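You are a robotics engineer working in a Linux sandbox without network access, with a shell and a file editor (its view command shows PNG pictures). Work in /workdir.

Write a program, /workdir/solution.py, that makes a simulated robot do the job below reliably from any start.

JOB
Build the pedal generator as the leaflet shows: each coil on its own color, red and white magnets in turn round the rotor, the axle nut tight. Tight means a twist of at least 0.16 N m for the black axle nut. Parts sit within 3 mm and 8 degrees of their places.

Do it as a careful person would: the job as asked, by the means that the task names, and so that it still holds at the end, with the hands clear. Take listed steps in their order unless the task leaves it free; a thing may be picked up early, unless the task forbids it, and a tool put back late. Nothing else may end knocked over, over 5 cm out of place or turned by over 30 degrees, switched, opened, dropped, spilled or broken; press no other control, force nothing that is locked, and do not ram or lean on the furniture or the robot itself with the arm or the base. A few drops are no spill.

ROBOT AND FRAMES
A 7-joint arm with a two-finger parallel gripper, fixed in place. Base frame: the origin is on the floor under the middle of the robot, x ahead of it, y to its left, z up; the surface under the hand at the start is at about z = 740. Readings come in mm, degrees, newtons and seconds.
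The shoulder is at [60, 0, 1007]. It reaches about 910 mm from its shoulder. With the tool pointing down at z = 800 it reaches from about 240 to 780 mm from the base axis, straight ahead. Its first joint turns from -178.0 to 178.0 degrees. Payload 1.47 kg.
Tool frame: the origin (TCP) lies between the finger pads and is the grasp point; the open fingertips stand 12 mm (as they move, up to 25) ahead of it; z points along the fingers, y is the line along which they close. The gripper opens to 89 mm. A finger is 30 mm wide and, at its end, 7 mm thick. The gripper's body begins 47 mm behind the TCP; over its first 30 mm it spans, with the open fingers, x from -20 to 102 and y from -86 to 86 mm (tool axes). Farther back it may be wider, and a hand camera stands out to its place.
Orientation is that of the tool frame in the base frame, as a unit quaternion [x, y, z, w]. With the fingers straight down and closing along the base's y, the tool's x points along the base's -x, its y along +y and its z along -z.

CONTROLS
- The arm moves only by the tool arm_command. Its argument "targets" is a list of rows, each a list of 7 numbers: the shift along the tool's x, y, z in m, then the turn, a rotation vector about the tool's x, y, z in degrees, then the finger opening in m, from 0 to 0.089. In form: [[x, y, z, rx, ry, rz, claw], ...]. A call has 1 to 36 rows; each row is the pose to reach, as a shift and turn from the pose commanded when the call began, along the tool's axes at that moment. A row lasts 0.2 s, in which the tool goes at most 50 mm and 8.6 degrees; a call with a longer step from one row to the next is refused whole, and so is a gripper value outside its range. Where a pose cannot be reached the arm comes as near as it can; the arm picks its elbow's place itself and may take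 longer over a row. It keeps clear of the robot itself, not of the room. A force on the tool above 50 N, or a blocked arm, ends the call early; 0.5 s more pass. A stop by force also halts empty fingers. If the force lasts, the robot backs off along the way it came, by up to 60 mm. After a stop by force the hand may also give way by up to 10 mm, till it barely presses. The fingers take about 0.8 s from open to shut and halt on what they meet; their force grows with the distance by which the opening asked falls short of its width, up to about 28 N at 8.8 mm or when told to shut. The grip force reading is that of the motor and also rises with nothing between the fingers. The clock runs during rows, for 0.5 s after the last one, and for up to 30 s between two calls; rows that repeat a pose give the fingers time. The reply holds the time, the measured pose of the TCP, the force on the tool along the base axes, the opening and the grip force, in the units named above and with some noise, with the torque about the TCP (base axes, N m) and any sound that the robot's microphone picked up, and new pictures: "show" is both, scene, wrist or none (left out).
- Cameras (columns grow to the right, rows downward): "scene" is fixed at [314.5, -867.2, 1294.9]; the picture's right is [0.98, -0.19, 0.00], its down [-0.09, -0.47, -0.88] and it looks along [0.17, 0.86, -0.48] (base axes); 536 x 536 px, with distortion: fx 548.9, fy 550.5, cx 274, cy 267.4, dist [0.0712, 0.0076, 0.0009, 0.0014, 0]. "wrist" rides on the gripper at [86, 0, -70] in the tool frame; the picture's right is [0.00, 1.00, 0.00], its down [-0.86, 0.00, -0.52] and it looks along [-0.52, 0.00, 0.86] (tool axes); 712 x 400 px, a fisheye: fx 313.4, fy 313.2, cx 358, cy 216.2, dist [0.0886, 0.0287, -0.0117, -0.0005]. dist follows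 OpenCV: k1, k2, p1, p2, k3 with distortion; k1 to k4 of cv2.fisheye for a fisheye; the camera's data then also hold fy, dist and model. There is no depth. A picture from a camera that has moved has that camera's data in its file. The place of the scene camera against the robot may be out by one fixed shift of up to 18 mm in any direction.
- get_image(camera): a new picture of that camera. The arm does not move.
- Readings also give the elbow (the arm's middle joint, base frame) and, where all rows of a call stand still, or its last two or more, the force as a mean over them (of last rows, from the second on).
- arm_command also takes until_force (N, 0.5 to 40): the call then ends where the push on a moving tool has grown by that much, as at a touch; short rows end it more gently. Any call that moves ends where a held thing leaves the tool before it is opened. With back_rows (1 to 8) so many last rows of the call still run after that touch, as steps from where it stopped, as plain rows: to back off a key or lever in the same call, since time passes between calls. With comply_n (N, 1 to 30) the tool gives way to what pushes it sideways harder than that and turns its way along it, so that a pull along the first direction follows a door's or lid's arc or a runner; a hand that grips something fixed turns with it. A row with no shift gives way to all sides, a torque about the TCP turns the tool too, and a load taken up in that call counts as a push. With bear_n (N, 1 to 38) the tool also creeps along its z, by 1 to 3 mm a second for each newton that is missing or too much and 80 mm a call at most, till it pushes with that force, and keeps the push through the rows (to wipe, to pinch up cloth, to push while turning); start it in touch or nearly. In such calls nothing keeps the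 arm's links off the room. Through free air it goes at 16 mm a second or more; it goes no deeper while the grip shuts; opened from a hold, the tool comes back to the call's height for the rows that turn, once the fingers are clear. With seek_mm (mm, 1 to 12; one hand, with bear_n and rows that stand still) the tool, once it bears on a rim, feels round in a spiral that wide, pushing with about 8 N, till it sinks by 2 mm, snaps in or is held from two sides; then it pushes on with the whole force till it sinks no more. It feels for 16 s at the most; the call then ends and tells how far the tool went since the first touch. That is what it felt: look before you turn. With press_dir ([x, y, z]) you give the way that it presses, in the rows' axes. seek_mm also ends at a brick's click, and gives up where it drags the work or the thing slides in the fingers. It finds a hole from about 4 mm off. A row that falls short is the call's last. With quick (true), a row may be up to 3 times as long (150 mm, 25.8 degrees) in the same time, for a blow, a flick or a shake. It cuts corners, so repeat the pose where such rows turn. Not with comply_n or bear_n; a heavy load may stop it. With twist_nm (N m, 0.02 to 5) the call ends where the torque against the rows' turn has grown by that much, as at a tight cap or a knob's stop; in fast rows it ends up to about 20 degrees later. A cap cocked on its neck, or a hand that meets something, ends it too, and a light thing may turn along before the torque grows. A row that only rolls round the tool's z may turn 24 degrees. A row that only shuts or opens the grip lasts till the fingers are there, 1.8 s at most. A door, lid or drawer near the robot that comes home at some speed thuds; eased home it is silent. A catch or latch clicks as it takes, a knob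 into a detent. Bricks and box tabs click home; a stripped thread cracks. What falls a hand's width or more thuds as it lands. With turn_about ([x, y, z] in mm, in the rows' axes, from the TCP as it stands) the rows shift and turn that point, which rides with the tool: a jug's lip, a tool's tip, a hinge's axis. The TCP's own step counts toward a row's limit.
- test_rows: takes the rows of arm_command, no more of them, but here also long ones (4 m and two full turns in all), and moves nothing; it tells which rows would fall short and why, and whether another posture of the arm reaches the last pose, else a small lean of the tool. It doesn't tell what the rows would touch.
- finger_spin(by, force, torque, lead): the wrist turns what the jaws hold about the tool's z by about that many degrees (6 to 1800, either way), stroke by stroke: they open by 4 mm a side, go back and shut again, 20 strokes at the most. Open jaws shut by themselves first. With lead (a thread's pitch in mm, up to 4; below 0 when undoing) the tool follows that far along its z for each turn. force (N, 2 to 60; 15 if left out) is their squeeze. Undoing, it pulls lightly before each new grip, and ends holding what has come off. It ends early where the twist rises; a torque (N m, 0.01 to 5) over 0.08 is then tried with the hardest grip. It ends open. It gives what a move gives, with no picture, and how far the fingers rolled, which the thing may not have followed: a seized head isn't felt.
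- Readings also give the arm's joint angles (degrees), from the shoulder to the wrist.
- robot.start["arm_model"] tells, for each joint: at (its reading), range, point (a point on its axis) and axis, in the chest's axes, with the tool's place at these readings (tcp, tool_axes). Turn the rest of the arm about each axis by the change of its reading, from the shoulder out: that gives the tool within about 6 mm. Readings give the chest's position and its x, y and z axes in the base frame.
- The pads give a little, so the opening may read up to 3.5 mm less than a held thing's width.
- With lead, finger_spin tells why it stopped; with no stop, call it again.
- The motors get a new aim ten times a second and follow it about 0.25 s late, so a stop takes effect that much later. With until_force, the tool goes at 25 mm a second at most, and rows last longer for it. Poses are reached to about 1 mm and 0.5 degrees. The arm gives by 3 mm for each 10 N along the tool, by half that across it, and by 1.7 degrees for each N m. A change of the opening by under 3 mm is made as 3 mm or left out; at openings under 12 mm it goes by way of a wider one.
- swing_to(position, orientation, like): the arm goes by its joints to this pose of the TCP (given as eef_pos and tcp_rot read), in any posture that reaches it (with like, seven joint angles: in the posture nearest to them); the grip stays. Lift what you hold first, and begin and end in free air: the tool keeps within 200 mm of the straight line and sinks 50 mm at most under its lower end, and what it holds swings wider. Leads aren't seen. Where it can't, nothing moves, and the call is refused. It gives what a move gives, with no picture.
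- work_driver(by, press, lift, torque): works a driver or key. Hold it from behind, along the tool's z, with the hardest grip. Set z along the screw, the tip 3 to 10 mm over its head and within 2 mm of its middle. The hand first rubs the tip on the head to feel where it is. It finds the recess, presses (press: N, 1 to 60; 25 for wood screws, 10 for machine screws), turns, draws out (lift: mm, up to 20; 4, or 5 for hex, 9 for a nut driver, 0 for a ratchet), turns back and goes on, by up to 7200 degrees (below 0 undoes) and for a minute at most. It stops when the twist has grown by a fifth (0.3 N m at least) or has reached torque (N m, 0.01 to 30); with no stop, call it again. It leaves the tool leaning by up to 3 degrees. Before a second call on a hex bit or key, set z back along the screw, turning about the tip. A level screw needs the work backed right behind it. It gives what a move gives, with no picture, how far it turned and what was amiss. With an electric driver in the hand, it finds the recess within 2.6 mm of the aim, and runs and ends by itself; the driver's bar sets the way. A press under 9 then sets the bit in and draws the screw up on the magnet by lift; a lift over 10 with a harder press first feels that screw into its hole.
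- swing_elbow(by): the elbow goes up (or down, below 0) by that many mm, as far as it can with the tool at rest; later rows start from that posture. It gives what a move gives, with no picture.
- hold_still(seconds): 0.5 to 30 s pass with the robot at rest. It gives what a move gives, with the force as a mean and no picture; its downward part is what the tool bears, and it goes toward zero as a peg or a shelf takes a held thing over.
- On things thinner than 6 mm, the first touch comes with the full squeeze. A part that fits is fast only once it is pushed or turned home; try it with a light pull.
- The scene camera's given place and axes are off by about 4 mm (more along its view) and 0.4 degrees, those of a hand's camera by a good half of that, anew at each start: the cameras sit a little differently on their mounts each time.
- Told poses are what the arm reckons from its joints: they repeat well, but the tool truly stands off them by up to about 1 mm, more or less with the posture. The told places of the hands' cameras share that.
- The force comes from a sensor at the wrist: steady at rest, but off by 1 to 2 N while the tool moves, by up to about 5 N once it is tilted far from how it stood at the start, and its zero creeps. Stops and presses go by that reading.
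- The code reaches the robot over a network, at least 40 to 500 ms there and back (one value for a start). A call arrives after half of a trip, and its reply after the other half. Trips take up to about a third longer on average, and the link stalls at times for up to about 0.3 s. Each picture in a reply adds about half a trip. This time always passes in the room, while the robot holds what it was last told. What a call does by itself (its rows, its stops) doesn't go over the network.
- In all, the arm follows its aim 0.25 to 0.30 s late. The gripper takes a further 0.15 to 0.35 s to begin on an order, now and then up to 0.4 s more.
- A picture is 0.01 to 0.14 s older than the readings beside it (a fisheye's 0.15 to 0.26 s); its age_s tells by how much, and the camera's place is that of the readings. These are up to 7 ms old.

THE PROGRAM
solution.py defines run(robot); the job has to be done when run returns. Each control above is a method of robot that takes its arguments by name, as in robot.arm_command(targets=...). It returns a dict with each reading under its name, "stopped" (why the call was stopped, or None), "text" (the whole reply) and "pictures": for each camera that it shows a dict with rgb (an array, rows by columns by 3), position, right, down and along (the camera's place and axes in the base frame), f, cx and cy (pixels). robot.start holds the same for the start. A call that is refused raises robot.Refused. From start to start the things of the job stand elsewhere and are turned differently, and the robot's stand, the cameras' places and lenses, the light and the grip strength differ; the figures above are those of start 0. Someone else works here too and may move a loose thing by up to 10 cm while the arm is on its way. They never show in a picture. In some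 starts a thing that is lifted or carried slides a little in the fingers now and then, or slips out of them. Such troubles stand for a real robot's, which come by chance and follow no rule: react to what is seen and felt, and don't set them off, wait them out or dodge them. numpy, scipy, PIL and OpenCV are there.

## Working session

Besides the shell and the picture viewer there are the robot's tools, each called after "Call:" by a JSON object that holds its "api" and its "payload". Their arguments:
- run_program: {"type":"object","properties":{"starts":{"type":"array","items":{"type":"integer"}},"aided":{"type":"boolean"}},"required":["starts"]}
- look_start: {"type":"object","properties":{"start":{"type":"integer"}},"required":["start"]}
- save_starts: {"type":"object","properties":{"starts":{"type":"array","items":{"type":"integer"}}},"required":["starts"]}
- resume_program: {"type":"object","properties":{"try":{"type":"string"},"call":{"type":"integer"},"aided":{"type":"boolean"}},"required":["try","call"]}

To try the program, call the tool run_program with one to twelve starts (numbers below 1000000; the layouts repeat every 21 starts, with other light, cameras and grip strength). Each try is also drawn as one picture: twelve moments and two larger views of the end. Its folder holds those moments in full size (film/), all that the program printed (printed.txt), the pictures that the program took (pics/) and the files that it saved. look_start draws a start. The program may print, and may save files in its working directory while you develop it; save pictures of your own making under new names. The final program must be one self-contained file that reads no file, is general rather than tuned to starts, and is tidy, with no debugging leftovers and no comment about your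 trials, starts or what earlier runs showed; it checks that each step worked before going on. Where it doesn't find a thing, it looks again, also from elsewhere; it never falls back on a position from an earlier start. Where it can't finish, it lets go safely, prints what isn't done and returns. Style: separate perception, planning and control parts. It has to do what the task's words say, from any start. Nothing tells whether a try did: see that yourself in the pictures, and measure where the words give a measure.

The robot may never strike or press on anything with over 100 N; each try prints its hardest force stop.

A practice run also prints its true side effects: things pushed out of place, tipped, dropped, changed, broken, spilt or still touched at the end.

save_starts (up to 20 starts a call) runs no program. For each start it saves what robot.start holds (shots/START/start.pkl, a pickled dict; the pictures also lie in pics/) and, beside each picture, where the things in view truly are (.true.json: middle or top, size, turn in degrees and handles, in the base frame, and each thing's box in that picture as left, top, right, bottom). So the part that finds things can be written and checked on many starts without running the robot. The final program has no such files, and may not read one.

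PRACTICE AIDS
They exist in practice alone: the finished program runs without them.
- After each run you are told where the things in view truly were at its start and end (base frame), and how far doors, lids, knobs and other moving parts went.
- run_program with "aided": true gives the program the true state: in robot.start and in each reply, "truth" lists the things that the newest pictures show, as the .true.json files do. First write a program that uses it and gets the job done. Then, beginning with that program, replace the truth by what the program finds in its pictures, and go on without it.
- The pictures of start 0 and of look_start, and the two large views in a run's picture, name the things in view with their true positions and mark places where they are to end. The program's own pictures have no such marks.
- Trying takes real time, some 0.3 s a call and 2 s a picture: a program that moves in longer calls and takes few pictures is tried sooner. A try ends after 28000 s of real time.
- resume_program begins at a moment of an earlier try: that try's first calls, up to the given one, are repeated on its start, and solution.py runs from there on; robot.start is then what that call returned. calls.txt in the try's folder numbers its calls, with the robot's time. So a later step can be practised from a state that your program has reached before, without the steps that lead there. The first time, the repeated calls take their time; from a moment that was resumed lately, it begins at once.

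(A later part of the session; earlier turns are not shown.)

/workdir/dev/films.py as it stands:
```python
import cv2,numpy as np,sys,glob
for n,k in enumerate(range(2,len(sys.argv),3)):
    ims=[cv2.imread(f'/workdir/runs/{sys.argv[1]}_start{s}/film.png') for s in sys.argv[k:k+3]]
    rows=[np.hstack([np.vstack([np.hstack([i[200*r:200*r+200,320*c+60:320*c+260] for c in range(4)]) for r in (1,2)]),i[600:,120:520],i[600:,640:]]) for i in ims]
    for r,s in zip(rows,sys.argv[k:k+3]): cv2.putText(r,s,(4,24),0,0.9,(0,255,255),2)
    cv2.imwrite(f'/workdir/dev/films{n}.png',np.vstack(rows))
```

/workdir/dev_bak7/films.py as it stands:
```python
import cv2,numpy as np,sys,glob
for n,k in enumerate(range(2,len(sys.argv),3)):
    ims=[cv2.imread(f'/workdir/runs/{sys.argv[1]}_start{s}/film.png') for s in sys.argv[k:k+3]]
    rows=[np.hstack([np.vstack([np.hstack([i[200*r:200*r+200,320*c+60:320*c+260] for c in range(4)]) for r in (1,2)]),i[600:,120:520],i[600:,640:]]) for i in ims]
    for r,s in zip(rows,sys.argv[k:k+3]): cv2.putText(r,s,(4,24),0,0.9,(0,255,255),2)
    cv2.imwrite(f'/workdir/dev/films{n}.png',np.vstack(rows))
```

View /workdir/dev/films0.png

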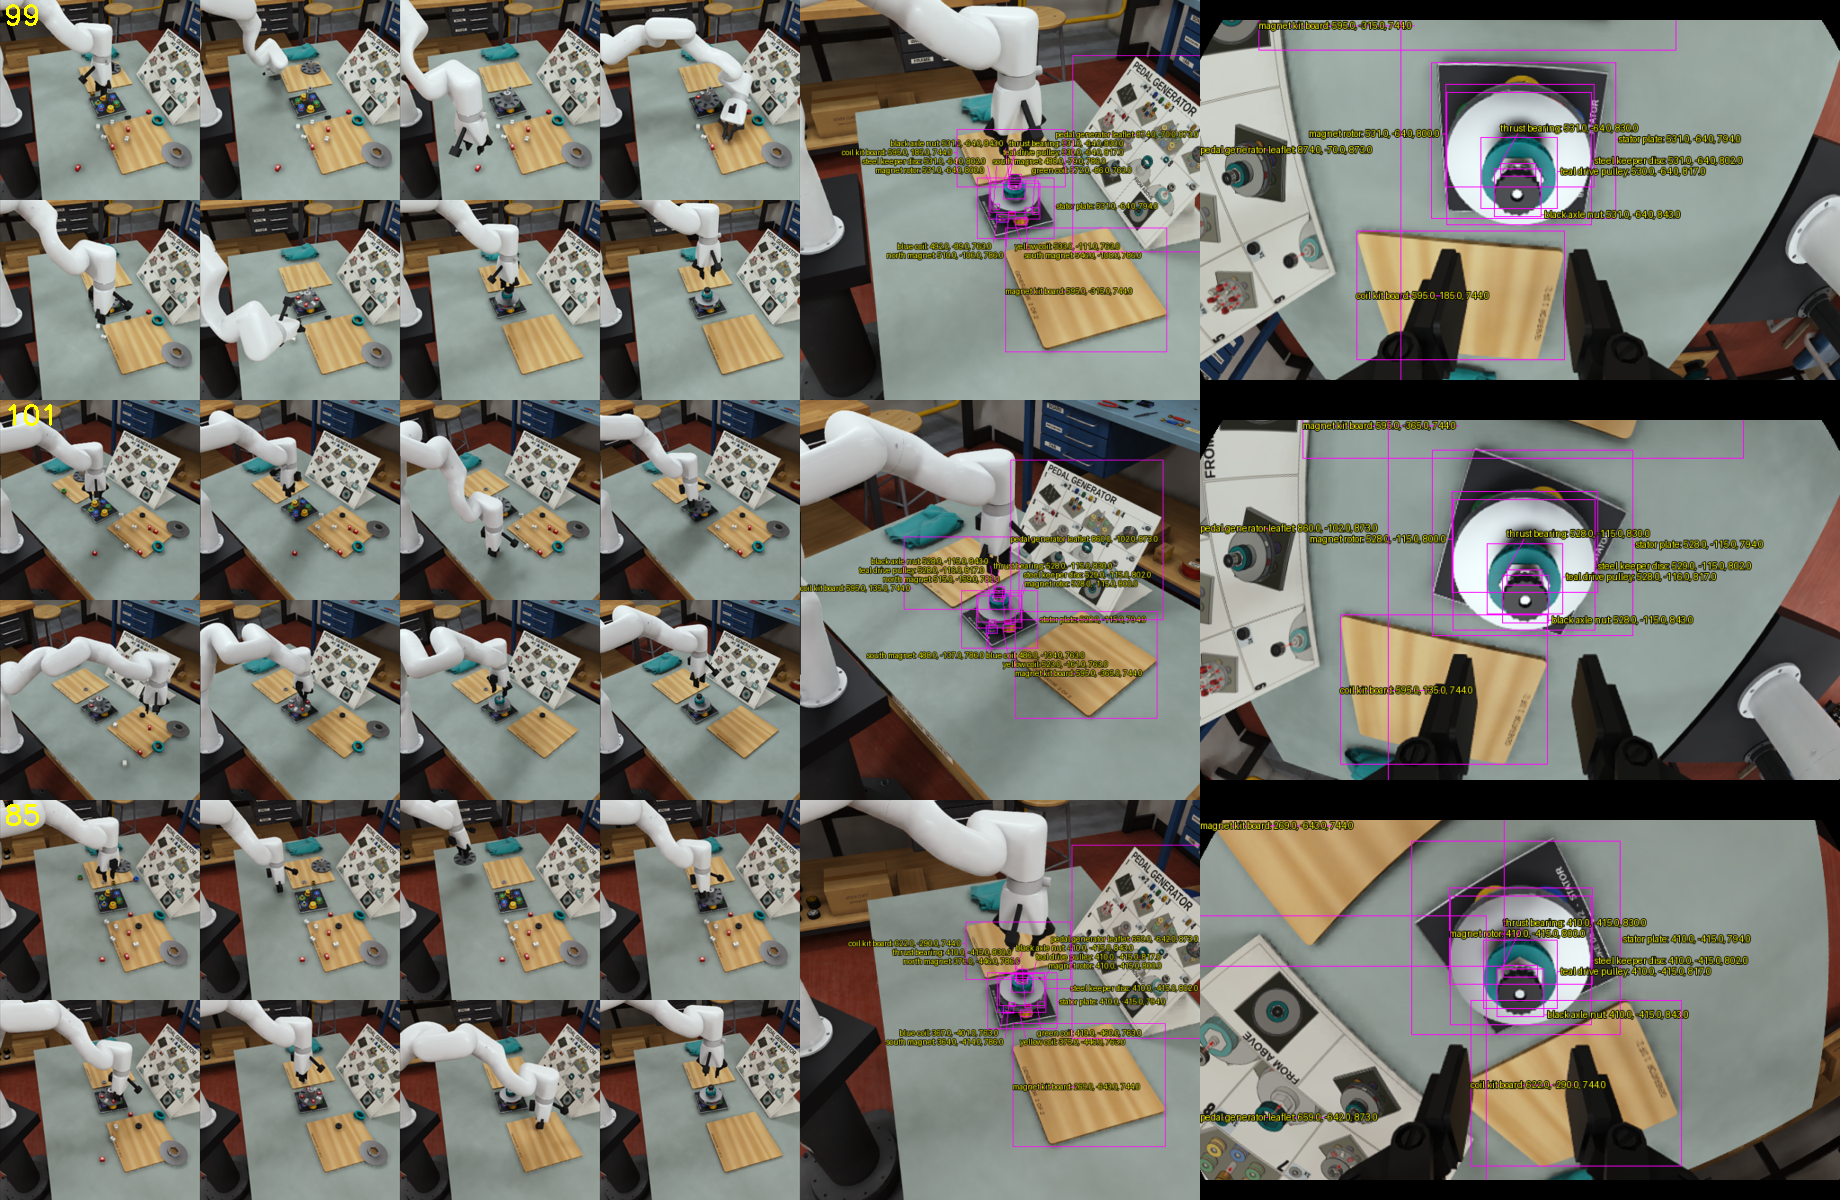

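View /workdir/dev/films1.png

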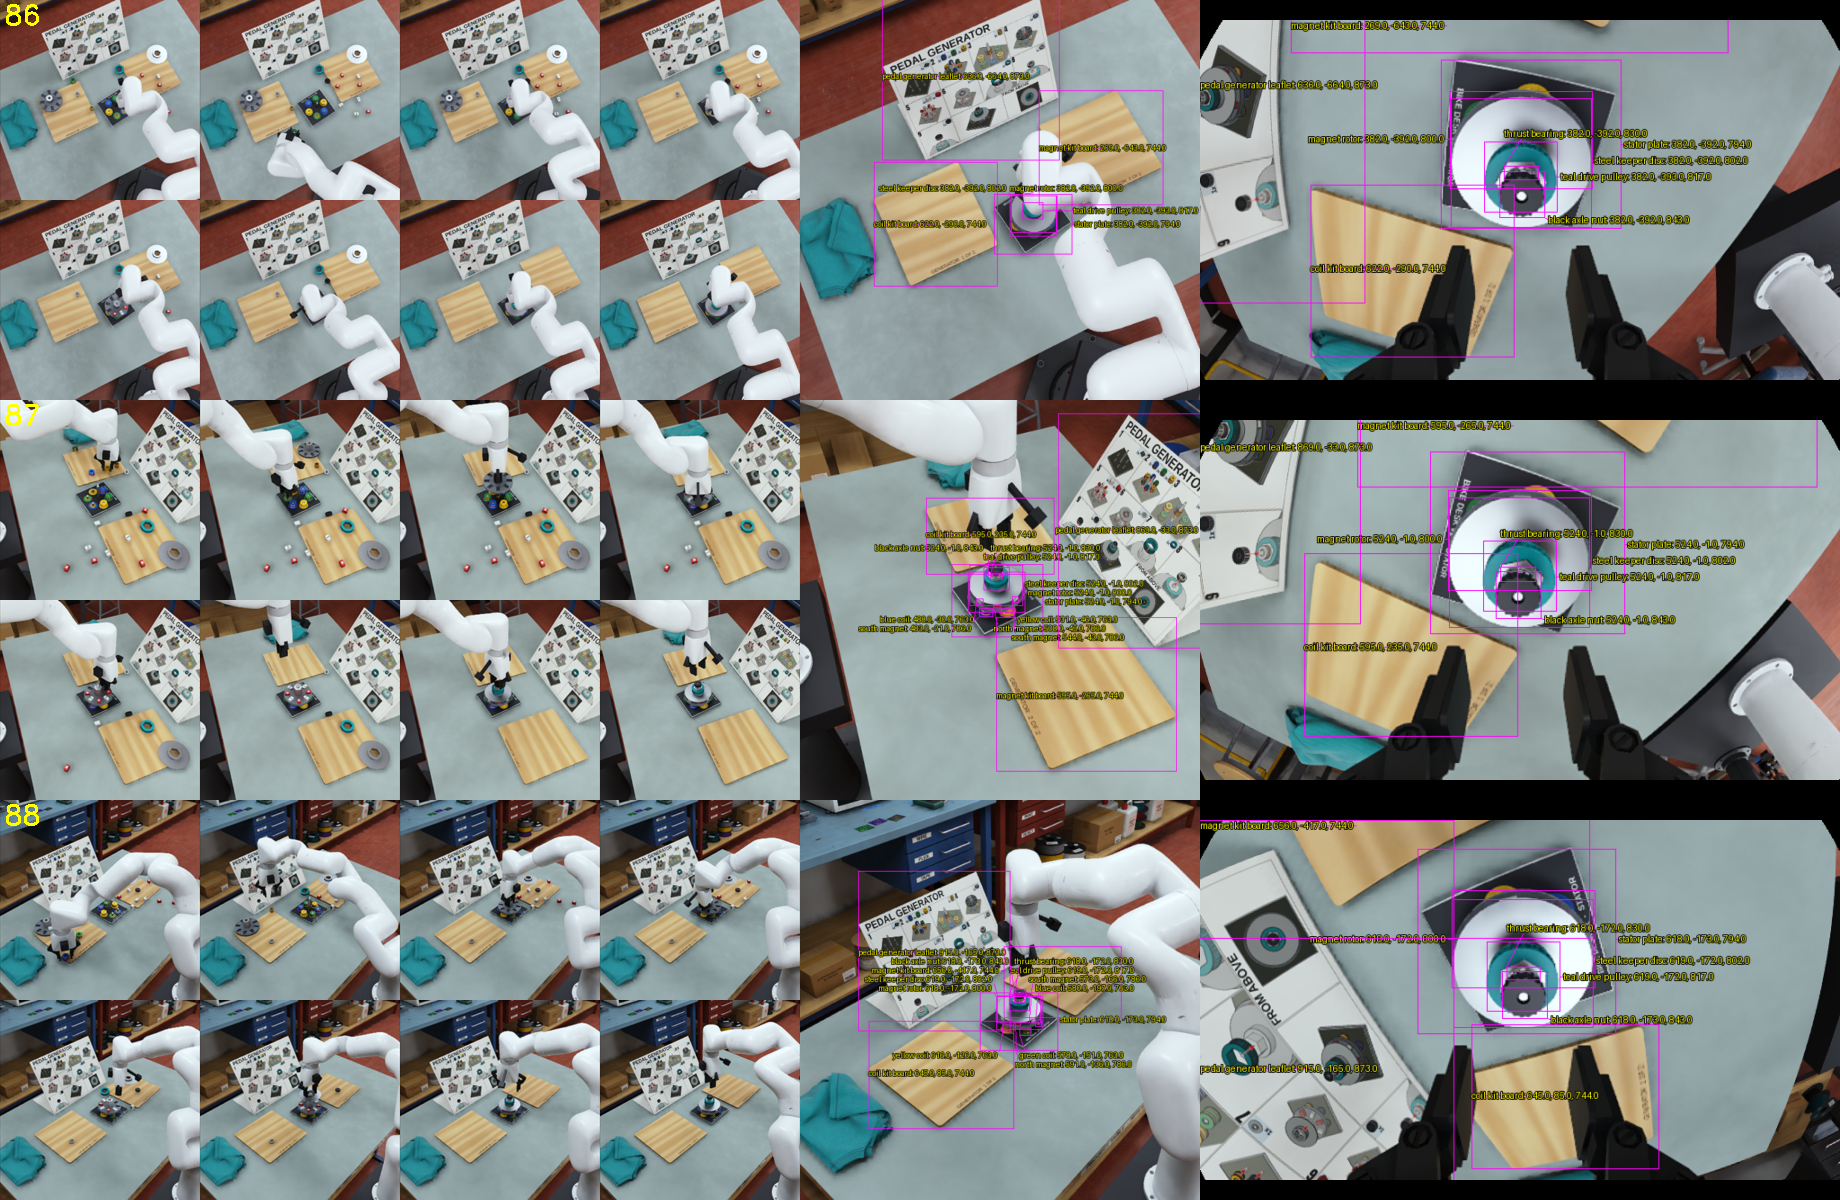

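View /workdir/dev/films2.png

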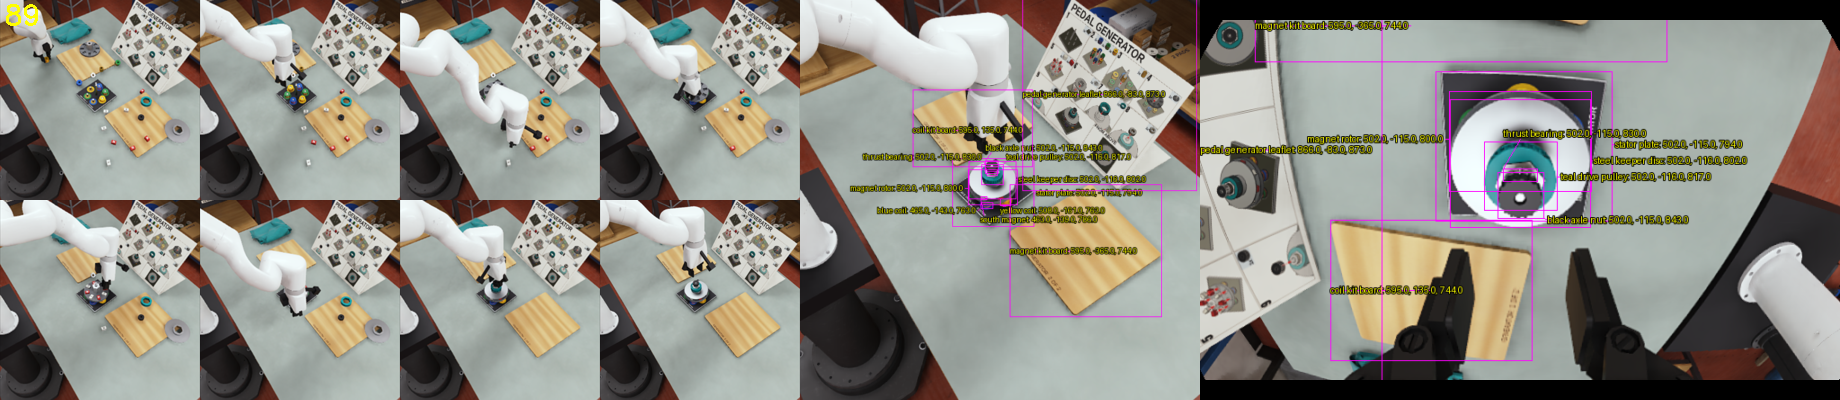

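View /workdir/dev/inner0.png

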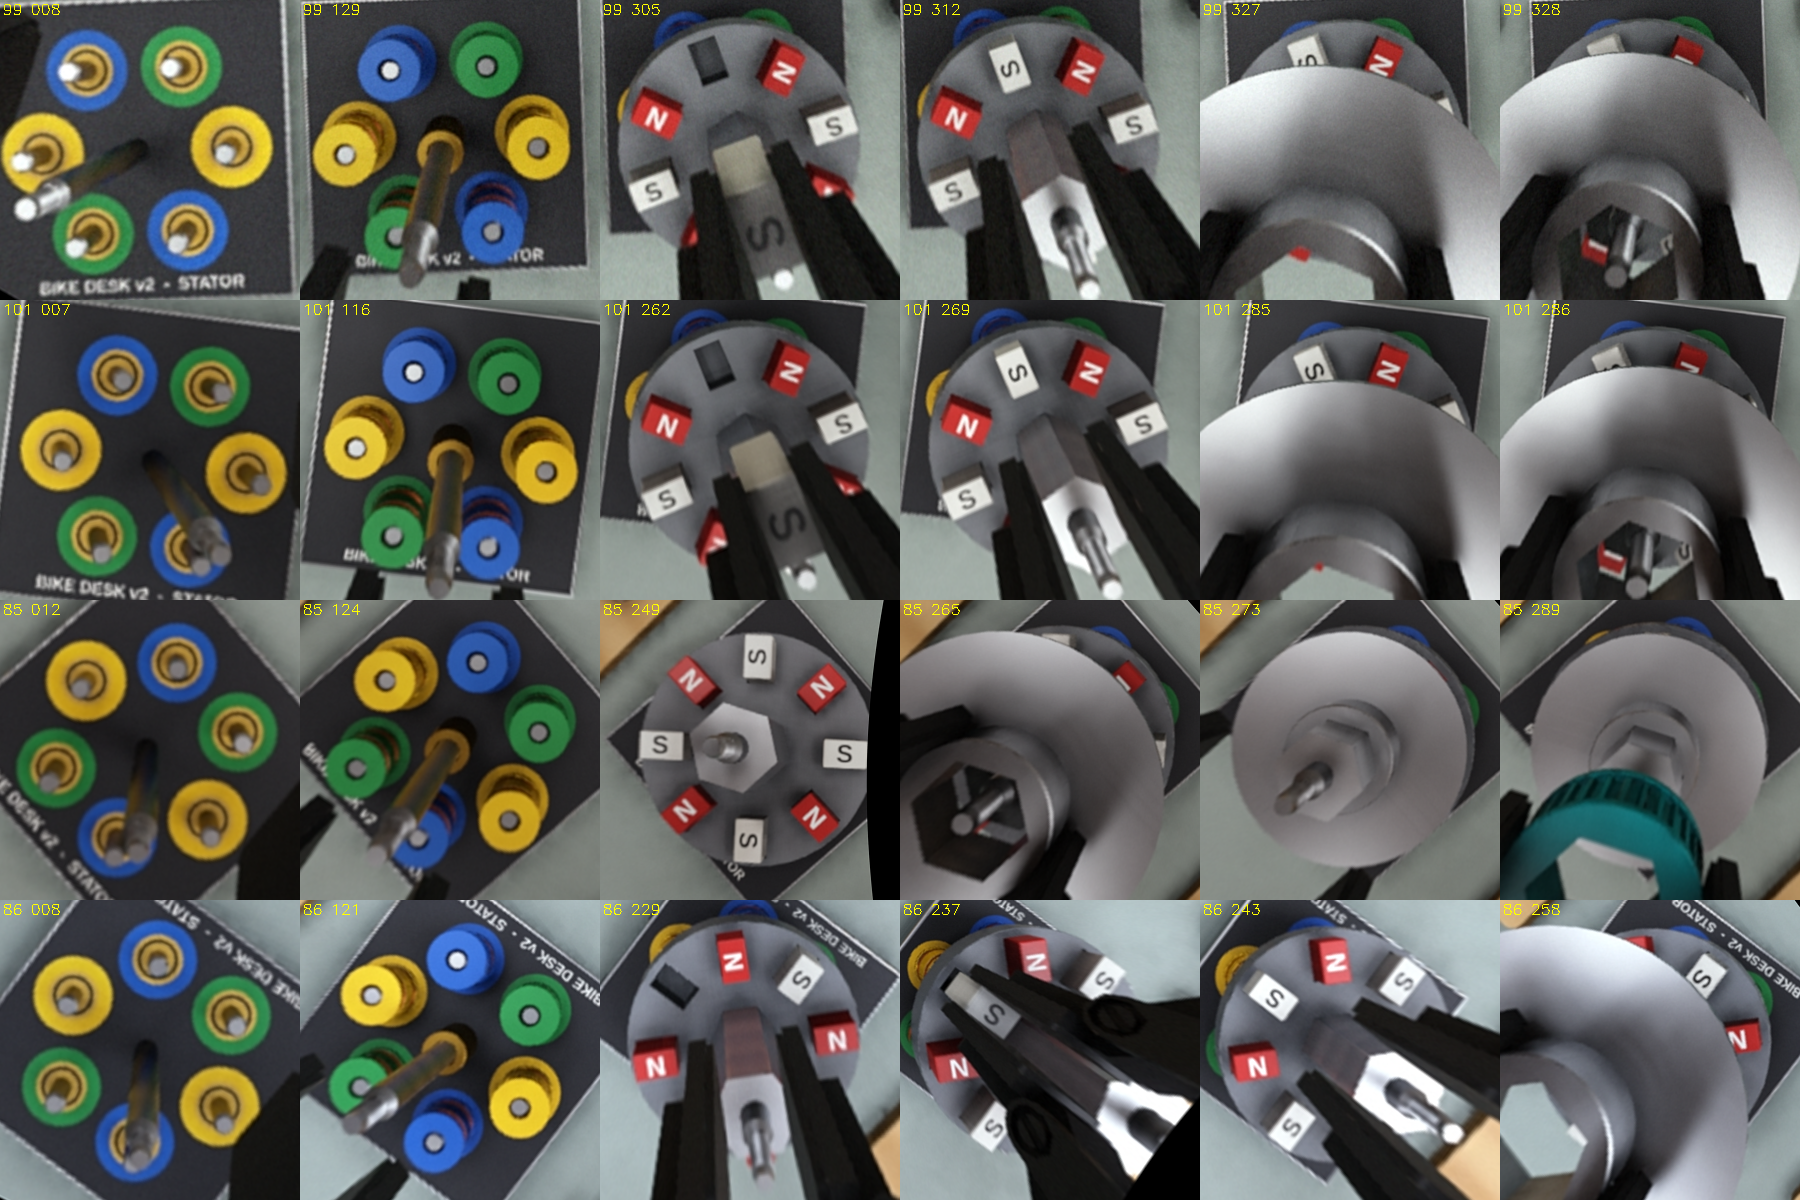

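View /workdir/dev/inner1.png

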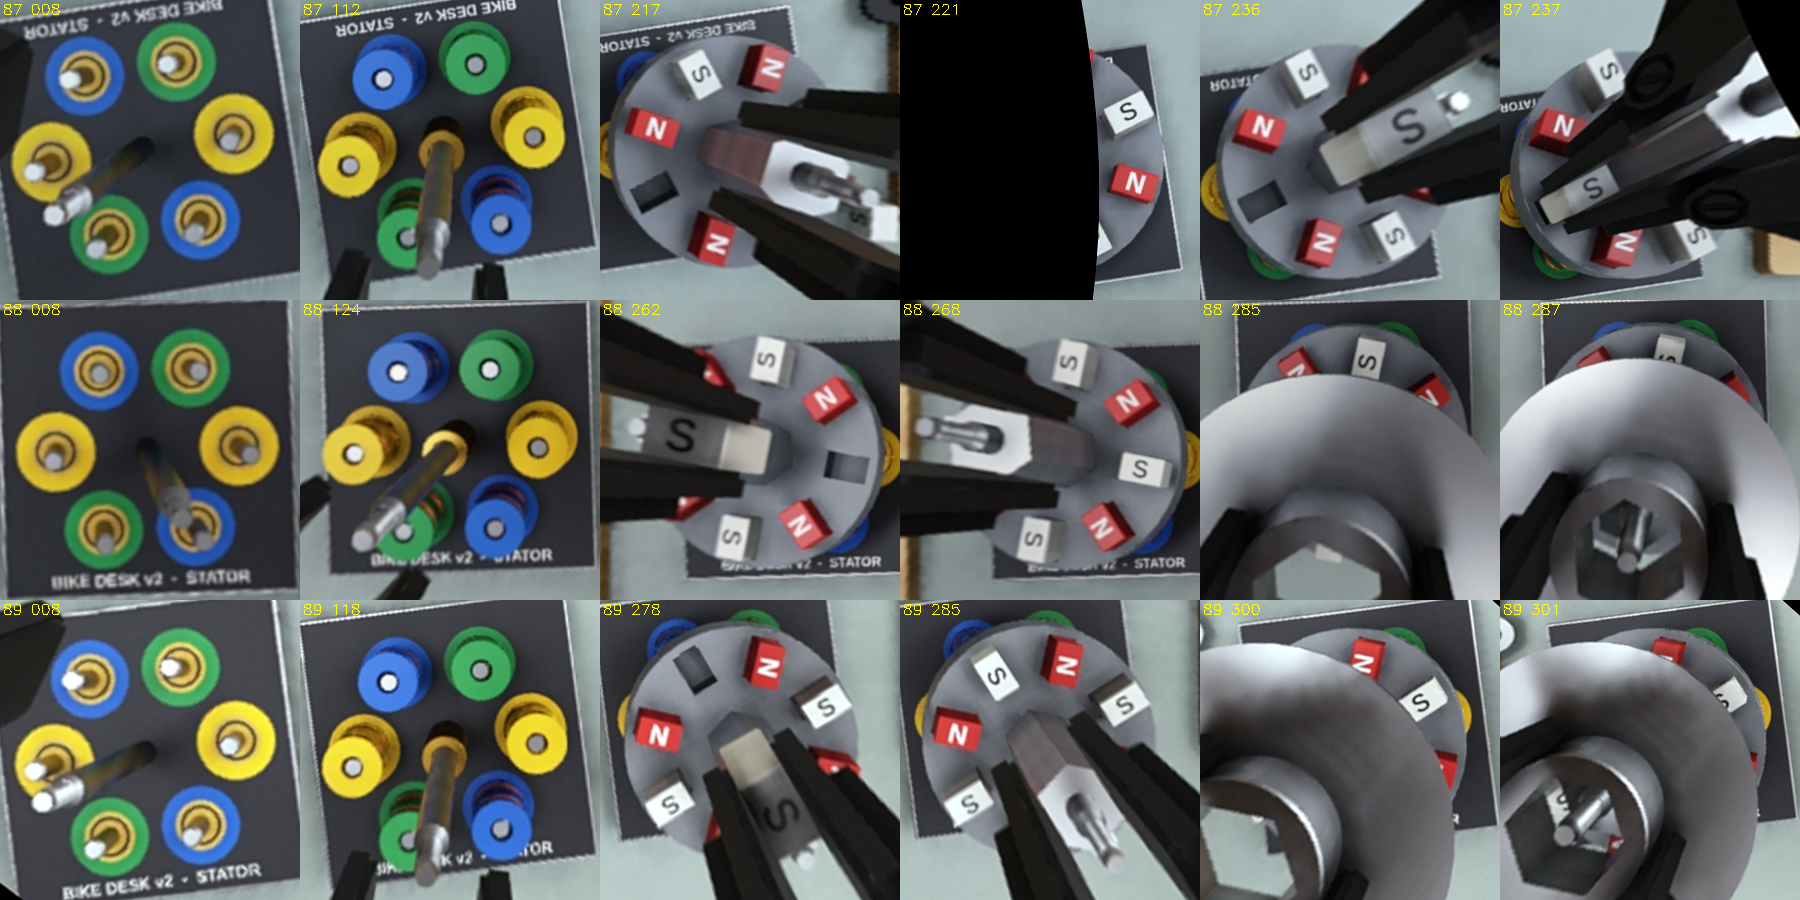

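Call:
{"api": "run_program", "payload": {"starts": [90,91,94,95,97,98,100]}}

```text
start 90: the program ran to its end; ended at 738 s after 301 calls; force stops 0; side effects: none; picture: runs/050_start90/film.png
truly, at the start (base frame, mm): stator plate middle [550.0, -165.0, 794.0], turned -90.0 degrees; yellow coil middle [585.0, -51.0, 755.0], turned 145.0 degrees; green coil middle [681.0, -35.0, 758.0], turned 97.0 degrees; blue coil middle [551.0, 85.0, 758.0], turned 13.0 degrees; yellow coil middle [434.0, -10.0, 750.0], turned 68.0 degrees; green coil middle [454.0, 76.0, 755.0], turned -124.0 degrees; blue coil middle [499.0, 218.0, 755.0], turned 83.0 degrees; brass axle sleeve middle [746.0, 11.0, 751.0], turned 89.0 degrees; magnet rotor middle [695.0, 139.0, 774.0], turned -74.0 degrees; north magnet middle [609.0, -343.0, 756.0], turned -142.0 degrees; south magnet middle [534.0, -555.0, 748.0], turned 95.0 degrees; north magnet middle [553.0, -499.0, 756.0], turned -90.0 degrees; south magnet middle [513.0, -336.0, 756.0], turned 107.0 degrees; north magnet middle [401.0, -386.0, 748.0], turned -175.0 degrees; south magnet middle [478.0, -322.0, 756.0], turned 59.0 degrees; north magnet middle [466.0, -374.0, 756.0], turned -49.0 degrees
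truly, at the end (base frame, mm): stator plate middle [550.0, -165.0, 794.0], turned -90.0 degrees; yellow coil middle [551.0, -211.0, 763.0], turned 113.0 degrees; blue coil middle [510.0, -188.0, 763.0], turned -39.0 degrees; magnet rotor middle [550.0, -165.0, 800.0], turned -102.0 degrees; north magnet middle [540.0, -210.0, 786.0], turned -102.0 degrees; south magnet middle [512.0, -190.0, 786.0], turned 33.0 degrees; steel keeper disc middle [550.0, -165.0, 802.0], turned 78.0 degrees; teal drive pulley middle [550.0, -165.0, 817.0], turned -42.0 degrees; thrust bearing middle [550.0, -165.0, 830.0], turned -67.0 degrees; black axle nut middle [550.0, -165.0, 843.0], turned 84.0 degrees; coil kit board middle [595.0, 85.0, 744.0], turned -90.0 degrees; magnet kit board middle [595.0, -415.0, 744.0], turned -90.0 degrees; pedal generator leaflet middle [861.0, -181.0, 873.0], turned -89.0 degrees
The generator is built, and its nut is tight.

start 91: the program ran to its end; ended at 833 s after 309 calls; force stops 0; side effects: none; picture: runs/050_start91/film.png
truly, at the start (base frame, mm): stator plate middle [583.0, -76.0, 794.0], turned 158.0 degrees; yellow coil middle [640.0, 64.0, 758.0], turned -97.0 degrees; green coil middle [610.0, 249.0, 758.0], turned 17.0 degrees; blue coil middle [529.0, 142.0, 758.0], turned 27.0 degrees; yellow coil middle [343.0, 99.0, 750.0], turned 128.0 degrees; green coil middle [418.0, 102.0, 750.0], turned 52.0 degrees; blue coil middle [504.0, 259.0, 758.0], turned -89.0 degrees; brass axle sleeve middle [485.0, 36.0, 751.0], turned 4.0 degrees; magnet rotor middle [714.0, 254.0, 774.0], turned -83.0 degrees; north magnet middle [622.0, -314.0, 756.0], turned -73.0 degrees; south magnet middle [602.0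, -359.0, 756.0], turned -134.0 degrees; north magnet middle [553.0, -399.0, 756.0], turned -90.0 degrees; south magnet middle [587.0, -411.0, 756.0], turned 150.0 degrees; north magnet middle [479.0, -403.0, 756.0], turned 123.0 degrees; south magnet middle [478.0, -248.0, 756.0], turned -176.0 degrees; north magnet middle [412.0, -284.0, 748.0], turned -59.0 degrees
truly, at the end (base frame, mm): stator plate middle [583.0, -76.0, 794.0], turned 158.0 degrees; blue coil middle [590.0, -122.0, 763.0], turned -29.0 degrees; yellow coil middle [541.0, -58.0, 763.0], turned 114.0 degrees; green coil middle [547.0, -105.0, 763.0], turned -34.0 degrees; magnet rotor middle [583.0, -76.0, 800.0], turned -108.0 degrees; south magnet middle [542.0, -97.0, 786.0], turned -153.0 degrees; north magnet middle [569.0, -120.0, 786.0], turned 72.0 degrees; steel keeper disc middle [583.0, -77.0, 802.0], turned 132.0 degrees; teal drive pulley middle [583.0, -77.0, 817.0], turned 12.0 degrees; thrust bearing middle [583.0, -76.0, 830.0], turned 154.0 degrees; black axle nut middle [583.0, -76.0, 843.0], turned -19.0 degrees; pedal generator leaflet middle [859.0, -80.0, 873.0], turned -88.0 degrees; magnet kit board middle [595.0, -315.0, 744.0], turned -90.0 degrees; coil kit board middle [599.0, 186.0, 744.0], turned -89.0 degrees
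Trying again: the fingers have not closed on the green coil as they should.
Trying again: the nut doesn't come tight.
The generator is built, and its nut is tight.

start 94: the program ran to its end; ended at 751 s after 300 calls; force stops 0; side effects: none; picture: runs/050_start94/film.png
truly, at the start (base frame, mm): stator plate middle [542.0, -73.0, 794.0], turned -88.0 degrees; yellow coil middle [555.0, 185.0, 758.0], turned -90.0 degrees; green coil middle [656.0, 142.0, 758.0], turned 2.0 degrees; blue coil middle [630.0, 273.0, 758.0], turned 43.0 degrees; yellow coil middle [371.0, 129.0, 750.0], turned -163.0 degrees; green coil middle [426.0, 140.0, 750.0], turned -7.0 degrees; blue coil middle [501.0, 260.0, 758.0], turned -90.0 degrees; brass axle sleeve middle [452.0, 50.0, 751.0], turned -86.0 degrees; magnet rotor middle [741.0, 273.0, 772.0], turned -96.0 degrees; north magnet middle [566.0, -225.0, 756.0], turned -143.0 degrees; south magnet middle [627.0, -212.0, 756.0], turned -158.0 degrees; north magnet middle [706.0, -268.0, 756.0], turned 169.0 degrees; south magnet middle [493.0, -204.0, 753.0], turned -47.0 degrees; north magnet middle [508.0, -357.0, 756.0], turned 80.0 degrees; south magnet middle [364.0, -237.0, 748.0], turned -22.0 degrees; north magnet middle [351.0, -358.0, 748.0], turned -126.0 degrees
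truly, at the end (base frame, mm): stator plate middle [542.0, -73.0, 794.0], turned -88.0 degrees; blue coil middle [504.0, -98.0, 763.0], turned 174.0 degrees; magnet rotor middle [542.0, -73.0, 800.0], turned -147.0 degrees; steel keeper disc middle [543.0, -73.0, 802.0], turned -147.0 degrees; teal drive pulley middle [542.0, -74.0, 817.0], turned 153.0 degrees; thrust bearing middle [542.0, -73.0, 830.0], turned -159.0 degrees; black axle nut middle [542.0, -73.0, 843.0], turned 139.0 degrees; coil kit board middle [595.0, 185.0, 744.0], turned -90.0 degrees; magnet kit board middle [611.0, -330.0, 744.0], turned -86.0 degrees; pedal generator leaflet middle [865.0, -65.0, 873.0], turned -90.0 degrees
Trying again: the green coil has slipped out of the fingers.
Trying again: the white magnet has slipped out of the fingers.
Trying again: the cover has slipped out of the fingers.
Trying again: the bearing has slipped out of the fingers.
The generator is built, and its nut is tight.

start 95: the program ran to its end; ended at 812 s after 304 calls; force stops 0; side effects: none; picture: runs/050_start95/film.png
truly, at the start (base frame, mm): stator plate middle [653.0, -66.0, 794.0], turned -90.0 degrees; yellow coil middle [727.0, 54.0, 756.0], turned 144.0 degrees; green coil middle [543.0, 62.0, 758.0], turned -102.0 degrees; blue coil middle [619.0, 75.0, 758.0], turned -10.0 degrees; yellow coil middle [479.0, 117.0, 750.0], turned -23.0 degrees; green coil middle [359.0, 141.0, 750.0], turned -3.0 degrees; blue coil middle [551.0, 260.0, 758.0], turned -90.0 degrees; brass axle sleeve middle [740.0, 110.0, 759.0], turned -90.0 degrees; magnet rotor middle [792.0, 263.0, 772.0], turned -80.0 degrees; north magnet middle [618.0, -455.0, 753.0], turned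 -77.0 degrees; south magnet middle [639.0, -301.0, 756.0], turned -4.0 degrees; north magnet middle [613.0, -405.0, 756.0], turned -89.0 degrees; south magnet middle [653.0, -174.0, 748.0], turned -125.0 degrees; north magnet middle [588.0, -359.0, 756.0], turned -176.0 degrees; south magnet middle [505.0, -223.0, 748.0], turned -46.0 degrees; north magnet middle [459.0, -396.0, 748.0], turned 50.0 degrees
truly, at the end (base frame, mm): stator plate middle [653.0, -66.0, 794.0], turned -90.0 degrees; green coil middle [613.0, -42.0, 763.0], turned -59.0 degrees; blue coil middle [613.0, -89.0, 763.0], turned -80.0 degrees; yellow coil middle [653.0, -112.0, 763.0], turned -39.0 degrees; magnet rotor middle [653.0, -66.0, 800.0], turned -134.0 degrees; north magnet middle [621.0, -99.0, 786.0], turned -134.0 degrees; south magnet middle [607.0, -67.0, 786.0], turned 1.0 degrees; south magnet middle [654.0, -112.0, 786.0], turned 91.0 degrees; steel keeper disc middle [652.0, -66.0, 802.0], turned 166.0 degrees; teal drive pulley middle [653.0, -66.0, 817.0], turned -74.0 degrees; thrust bearing middle [653.0, -66.0, 830.0], turned 128.0 degrees; black axle nut middle [653.0, -66.0, 843.0], turned 59.0 degrees; pedal generator leaflet middle [912.0, -86.0, 873.0], turned -87.0 degrees; coil kit board middle [645.0, 185.0, 744.0], turned -90.0 degrees; magnet kit board middle [653.0, -320.0, 744.0], turned -89.0 degrees
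Trying again: the fingers have not closed on the green coil as they should.
Trying again: the stator isn't where it was.
The generator is built, and its nut is tight.

start 97: the program ran to its end; ended at 729 s after 290 calls; force stops 0; side effects: none; picture: runs/050_start97/film.png
truly, at the start (base frame, mm): stator plate middle [521.0, -51.0, 794.0], turned -76.0 degrees; yellow coil middle [583.0, 237.0, 758.0], turned -86.0 degrees; green coil middle [735.0, 146.0, 755.0], turned -105.0 degrees; blue coil middle [682.0, 122.0, 758.0], turned -58.0 degrees; yellow coil middle [411.0, 114.0, 750.0], turned 130.0 degrees; green coil middle [491.0, 104.0, 758.0], turned -80.0 degrees; blue coil middle [501.0, 260.0, 758.0], turned -90.0 degrees; brass axle sleeve middle [705.0, 40.0, 751.0], turned -65.0 degrees; magnet rotor middle [735.0, 285.0, 773.0], turned 0.0 degrees; north magnet middle [595.0, -202.0, 756.0], turned 129.0 degrees; south magnet middle [469.0, -173.0, 748.0], turned 152.0 degrees; north magnet middle [569.0, -367.0, 756.0], turned 144.0 degrees; south magnet middle [448.0, -200.0, 747.0], turned 83.0 degrees; north magnet middle [385.0, -295.0, 748.0], turned 70.0 degrees; south magnet middle [501.0, -231.0, 756.0], turned -90.0 degrees; north magnet middle [503.0, -365.0, 756.0], turned -10.0 degrees
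truly, at the end (base frame, mm): stator plate middle [521.0, -51.0, 794.0], turned -76.0 degrees; green coil middle [477.0, -38.0, 763.0], turned 72.0 degrees; yellow coil middle [532.0, -95.0, 763.0], turned 79.0 degrees; blue coil middle [488.0, -83.0, 763.0], turned 147.0 degrees; magnet rotor middle [521.0, -51.0, 800.0], turned -10.0 degrees; north magnet middle [513.0, -97.0, 786.0], turned 80.0 degrees; south magnet middle [483.0, -78.0, 786.0], turned -145.0 degrees; steel keeper disc middle [521.0, -52.0, 802.0], turned -130.0 degrees; teal drive pulley middle [521.0, -52.0, 817.0], turned 50.0 degrees; thrust bearing middle [521.0, -51.0, 830.0], turned 80.0 degrees; black axle nut middle [521.0, -51.0, 843.0], turned 74.0 degrees; coil kit board middle [595.0, 185.0, 744.0], turned -90.0 degrees; magnet kit board middle [595.0, -315.0, 744.0], turned -90.0 degrees; pedal generator leaflet middle [873.0, -47.0, 873.0], turned -89.0 degrees
Trying again: the green coil has slipped out of the fingers.
The generator is built, and its nut is tight.

start 98: the program ran to its end; ended at 875 s after 314 calls; force stops 0; side effects: none; picture: runs/050_start98/film.png
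truly, at the start (base frame, mm): stator plate middle [528.0, 31.0, 794.0], turned 4.0 degrees; yellow coil middle [732.0, 143.0, 750.0], turned -114.0 degrees; green coil middle [627.0, 222.0, 758.0], turned -160.0 degrees; blue coil middle [537.0, 171.0, 758.0], turned 39.0 degrees; yellow coil middle [484.0, 271.0, 758.0], turned 104.0 degrees; green coil middle [375.0, 210.0, 750.0], turned -131.0 degrees; blue coil middle [501.0, 360.0, 758.0], turned -90.0 degrees; brass axle sleeve middle [662.0, 135.0, 751.0], turned 176.0 degrees; magnet rotor middle [627.0, 363.0, 774.0], turned -143.0 degrees; north magnet middle [627.0, -144.0, 756.0], turned 50.0 degrees; south magnet middle [512.0, -78.0, 748.0], turned 72.0 degrees; north magnet middle [535.0, -337.0, 756.0], turned 105.0 degrees; south magnet middle [664.0, -218.0, 756.0], turned -10.0 degrees; north magnet middle [392.0, -316.0, 748.0], turned 82.0 degrees; south magnet middle [476.0, -122.0, 756.0], turned 25.0 degrees; north magnet middle [451.0, -290.0, 748.0], turned -38.0 degrees
truly, at the end (base frame, mm): stator plate middle [528.0, 31.0, 794.0], turned 4.0 degrees; green coil middle [508.0, -10.0, 763.0], turned 138.0 degrees; yellow coil middle [482.0, 28.0, 763.0], turned 73.0 degrees; blue coil middle [554.0, -7.0, 763.0], turned -115.0 degrees; magnet rotor middle [528.0, 31.0, 800.0], turned -176.0 degrees; north magnet middle [531.0, -15.0, 786.0], turned -86.0 degrees; south magnet middle [497.0, -4.0, 786.0], turned -131.0 degrees; north magnet middle [482.0, 28.0, 786.0], turned -176.0 degrees; steel keeper disc middle [528.0, 31.0, 802.0], turned -116.0 degrees; teal drive pulley middle [527.0, 31.0, 817.0], turned -176.0 degrees; thrust bearing middle [527.0, 31.0, 830.0],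 turned 163.0 degrees; black axle nut middle [528.0, 31.0, 843.0], turned -89.0 degrees; magnet kit board middle [601.0, -217.0, 744.0], turned -91.0 degrees; coil kit board middle [595.0, 285.0, 744.0], turned -90.0 degrees; pedal generator leaflet middle [876.0, 49.0, 873.0], turned -90.0 degrees
Trying again: the fingers have not closed on the green coil as they should.
Trying again: the bearing isn't seen in its place.
Trying again: the nut has slipped out of the fingers.
The generator is built, and its nut is tight.

start 100: the program ran to its end; ended at 776 s after 301 calls; force stops 0; side effects: none; picture: runs/050_start100/film.png
truly, at the start (base frame, mm): stator plate middle [530.0, -19.0, 794.0], turned -76.0 degrees; yellow coil middle [737.0, 161.0, 754.0], turned -89.0 degrees; green coil middle [518.0, 287.0, 758.0], turned -43.0 degrees; blue coil middle [553.0, 138.0, 758.0], turned 79.0 degrees; yellow coil middle [381.0, 163.0, 750.0], turned -39.0 degrees; green coil middle [439.0, 180.0, 750.0], turned 10.0 degrees; blue coil middle [508.0, 366.0, 756.0], turned -32.0 degrees; brass axle sleeve middle [485.0, 112.0, 759.0], turned -96.0 degrees; magnet rotor middle [675.0, 279.0, 774.0], turned -74.0 degrees; north magnet middle [627.0, -144.0, 756.0], turned -169.0 degrees; south magnet middle [568.0, -145.0, 756.0], turned -107.0 degrees; north magnet middle [572.0, -346.0, 756.0], turned -89.0 degrees; south magnet middle [564.0, -242.0, 756.0], turned -122.0 degrees; north magnet middle [449.0, -304.0, 748.0], turned 146.0 degrees; south magnet middle [453.0, -194.0, 748.0], turned -49.0 degrees; north magnet middle [452.0, -235.0, 748.0], turned 175.0 degrees
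truly, at the end (base frame, mm): stator plate middle [530.0, -19.0, 794.0], turned -77.0 degrees; yellow coil middle [541.0, -64.0, 763.0], turned -118.0 degrees; green coil middle [486.0, -6.0, 763.0], turned -175.0 degrees; blue coil middle [497.0, -51.0, 763.0], turned -158.0 degrees; magnet rotor middle [530.0, -19.0, 800.0], turned -87.0 degrees; north magnet middle [532.0, -66.0, 786.0], turned 92.0 degrees; south magnet middle [499.0, -53.0, 786.0], turned -133.0 degrees; steel keeper disc middle [530.0, -20.0, 802.0], turned -87.0 degrees; teal drive pulley middle [530.0, -20.0, 817.0], turned -147.0 degrees; thrust bearing middle [531.0, -19.0, 830.0], turned 159.0 degrees; black axle nut middle [530.0, -19.0, 843.0], turned 133.0 degrees; magnet kit board middle [612.0, -261.0, 744.0], turned -89.0 degrees; coil kit board middle [595.0, 235.0, 744.0], turned -90.0 degrees; pedal generator leaflet middle [874.0, 12.0, 873.0], turned -90.0 degrees
Trying again: the fingers have not closed on the yellow coil as they should.
Trying again: the white magnet has slipped out of the fingers.
The generator is built, and its nut is tight.
```

```bash
cd /workdir/dev; python3 films.py 050 90 91 94 95 97 98 100; python3 inner.py 050 90,550,-165 91,583,-76 94,542,-73 95,653,-66 97,521,-51 98,528,31 100,530,-19; python3 - <<'E'
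import cv2,numpy as np
a=np.vstack([cv2.imread(f'films{k}.png') for k in range(3)]); cv2.imwrite('sheet.png',cv2.resize(a,None,fx=0.66,fy=0.66,interpolation=cv2.INTER_AREA))
a=np.vstack([cv2.imread(f'inner{k}.png') for k in range(2)]); cv2.imwrite('three.png',cv2.resize(a,None,fx=0.66,fy=0.66,interpolation=cv2.INTER_AREA))
E
cd /workdir; cmp solution.py final_048.py && cmp solution.py runs/050_start90/solution.py && echo same; grep -nE "open\(|pickle|import |note\(|print\(|truth|\.json|sleep" solution.py; grep -n "#" solution.py | grep -v "====" | cut -c1-170; cat runs/04[89]_start*/printed.txt runs/050_start*/printed.txt | sed -E 's/(yellow|green|blue|white|red) //' | sort | uniq -c; grep -l slipped runs/04[89]_start*/printed.txt runs/050_start*/printed.txt | wc -l
```

```text
90 0.252
91 0.1512
94 0.2952
95 0.2816
97 0.6424
98 0.3704
100 0.244
same
7:from contextlib import suppress
8:from dataclasses import dataclass, replace
9:from functools import cache, cached_property
10:from itertools import product
12:import cv2
13:import numpy as np
14:from scipy.linalg import block_diag
15:from scipy.optimize import least_squares
16:from scipy.spatial import ConvexHull
17:from scipy.spatial.transform import Rotation
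1937:                print(f"Trying again: {trouble}.")
1962:        print("The generator is built, and its nut is tight.")
1964:        print(f"Stopped: {trouble}. Not done: {', '.join(undone)}.")
20:# Geometry
232:# The parts of the generator
250:    width: float            # between the fingers
251:    bite: float             # how far below its top the fingertips go
252:    symmetry: int = 0       # how many turns about its axis look alike; 0 for a round thing
254:    tilts: tuple = tuple(range(0, 91, 15))     # the tilts at which it is looked for
255:    skirt: float = 0.0      # the height of a wide foot below where it is gripped
360:    since: int = 0          # the first view that shows it where it is now
361:    base: "Part" = None     # the stator or the rotor, once it is fitted to it
392:# Perception
397:# Middle and spread of the hue, range of the saturation, and least brightness.
541:SURE, LIKELY, FAINT = 0.5, 0.33, 0.26   # agreements: a thing is found at once, for want of a better spot, or is still there
542:NUT_OVER = shift(z=NUT_COLLAR + NUT.height) @ turn("x", 180)    # turns the nut over and leaves its rim in place
543:LETTER = 0.2                # the least contrast of a magnet's letter
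863:        self.misses = []    # parts that weren't where they had been seen
949:        unsure = (place[2, 3] - base.pose[2, 3]) / 60       # the higher above the base, the farther aside a view may show it
1091:# Planning
1177:TRAVEL_FLOOR = TABLE + AXLE_TOP + 12    # nothing of the hand or its load goes lower on the way
1306:    drop: float = 0.0       # from how high it is let slide, where the fingers have no room
1331:    tip: np.ndarray         # a rotation vector in degrees
1332:    offsets: np.ndarray     # sideways: as it dips in, once it has slid, and once it is upright
1333:    by_touch: bool = False  # whether the slide goes on till the wall is felt
1355:        self.round = 0          # how often the present seat has been tried; later rounds vary the grips
1356:        self.failures = []      # the tool poses of picks that have failed
1394:        approaches = [(14, wide, 0), (8, wide, 0.5), (7, solids, 1.2)]      # the fingers' slack, what to keep off, and the cost
1497:# Control
1587:# Where the camera goes to see the table: ahead of and beside the stator, its height, its bearing and the hand's lean.
1592:PATIENCE = 1800             # seconds, after which a step that keeps failing is given up
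1593:FORCES = {NUT: 6, COVER: 10, PULLEY: 10}    # the push at which a part counts as stuck, where it is less than 15 N
1606:        self.lead = None    # where a part that has gone was last known, and the first view since
1613:    # Moving
1659:    # Looking
1750:    # Handling
1963:    except Exception as trouble:    # whatever has gone wrong, the hand is to let go safely
     21 The generator is built, and its nut is tight.
      1 Trying again: the bearing has slipped out of the fingers.
      1 Trying again: the bearing isn't seen in its place.
      5 Trying again: the coil has slipped out of the fingers.
      1 Trying again: the cover has slipped out of the fingers.
      7 Trying again: the fingers have not closed on the coil as they should.
      1 Trying again: the fingers have not closed on the magnet as they should.
      1 Trying again: the fingers have not closed on the sleeve as they should.
      1 Trying again: the magnet doesn't go into its place.
      5 Trying again: the magnet has slipped out of the fingers.
      2 Trying again: the nut doesn't come tight.
      1 Trying again: the nut has slipped out of the fingers.
      1 Trying again: the pulley has slipped out of the fingers.
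      2 Trying again: the stator isn't where it was.
7
```

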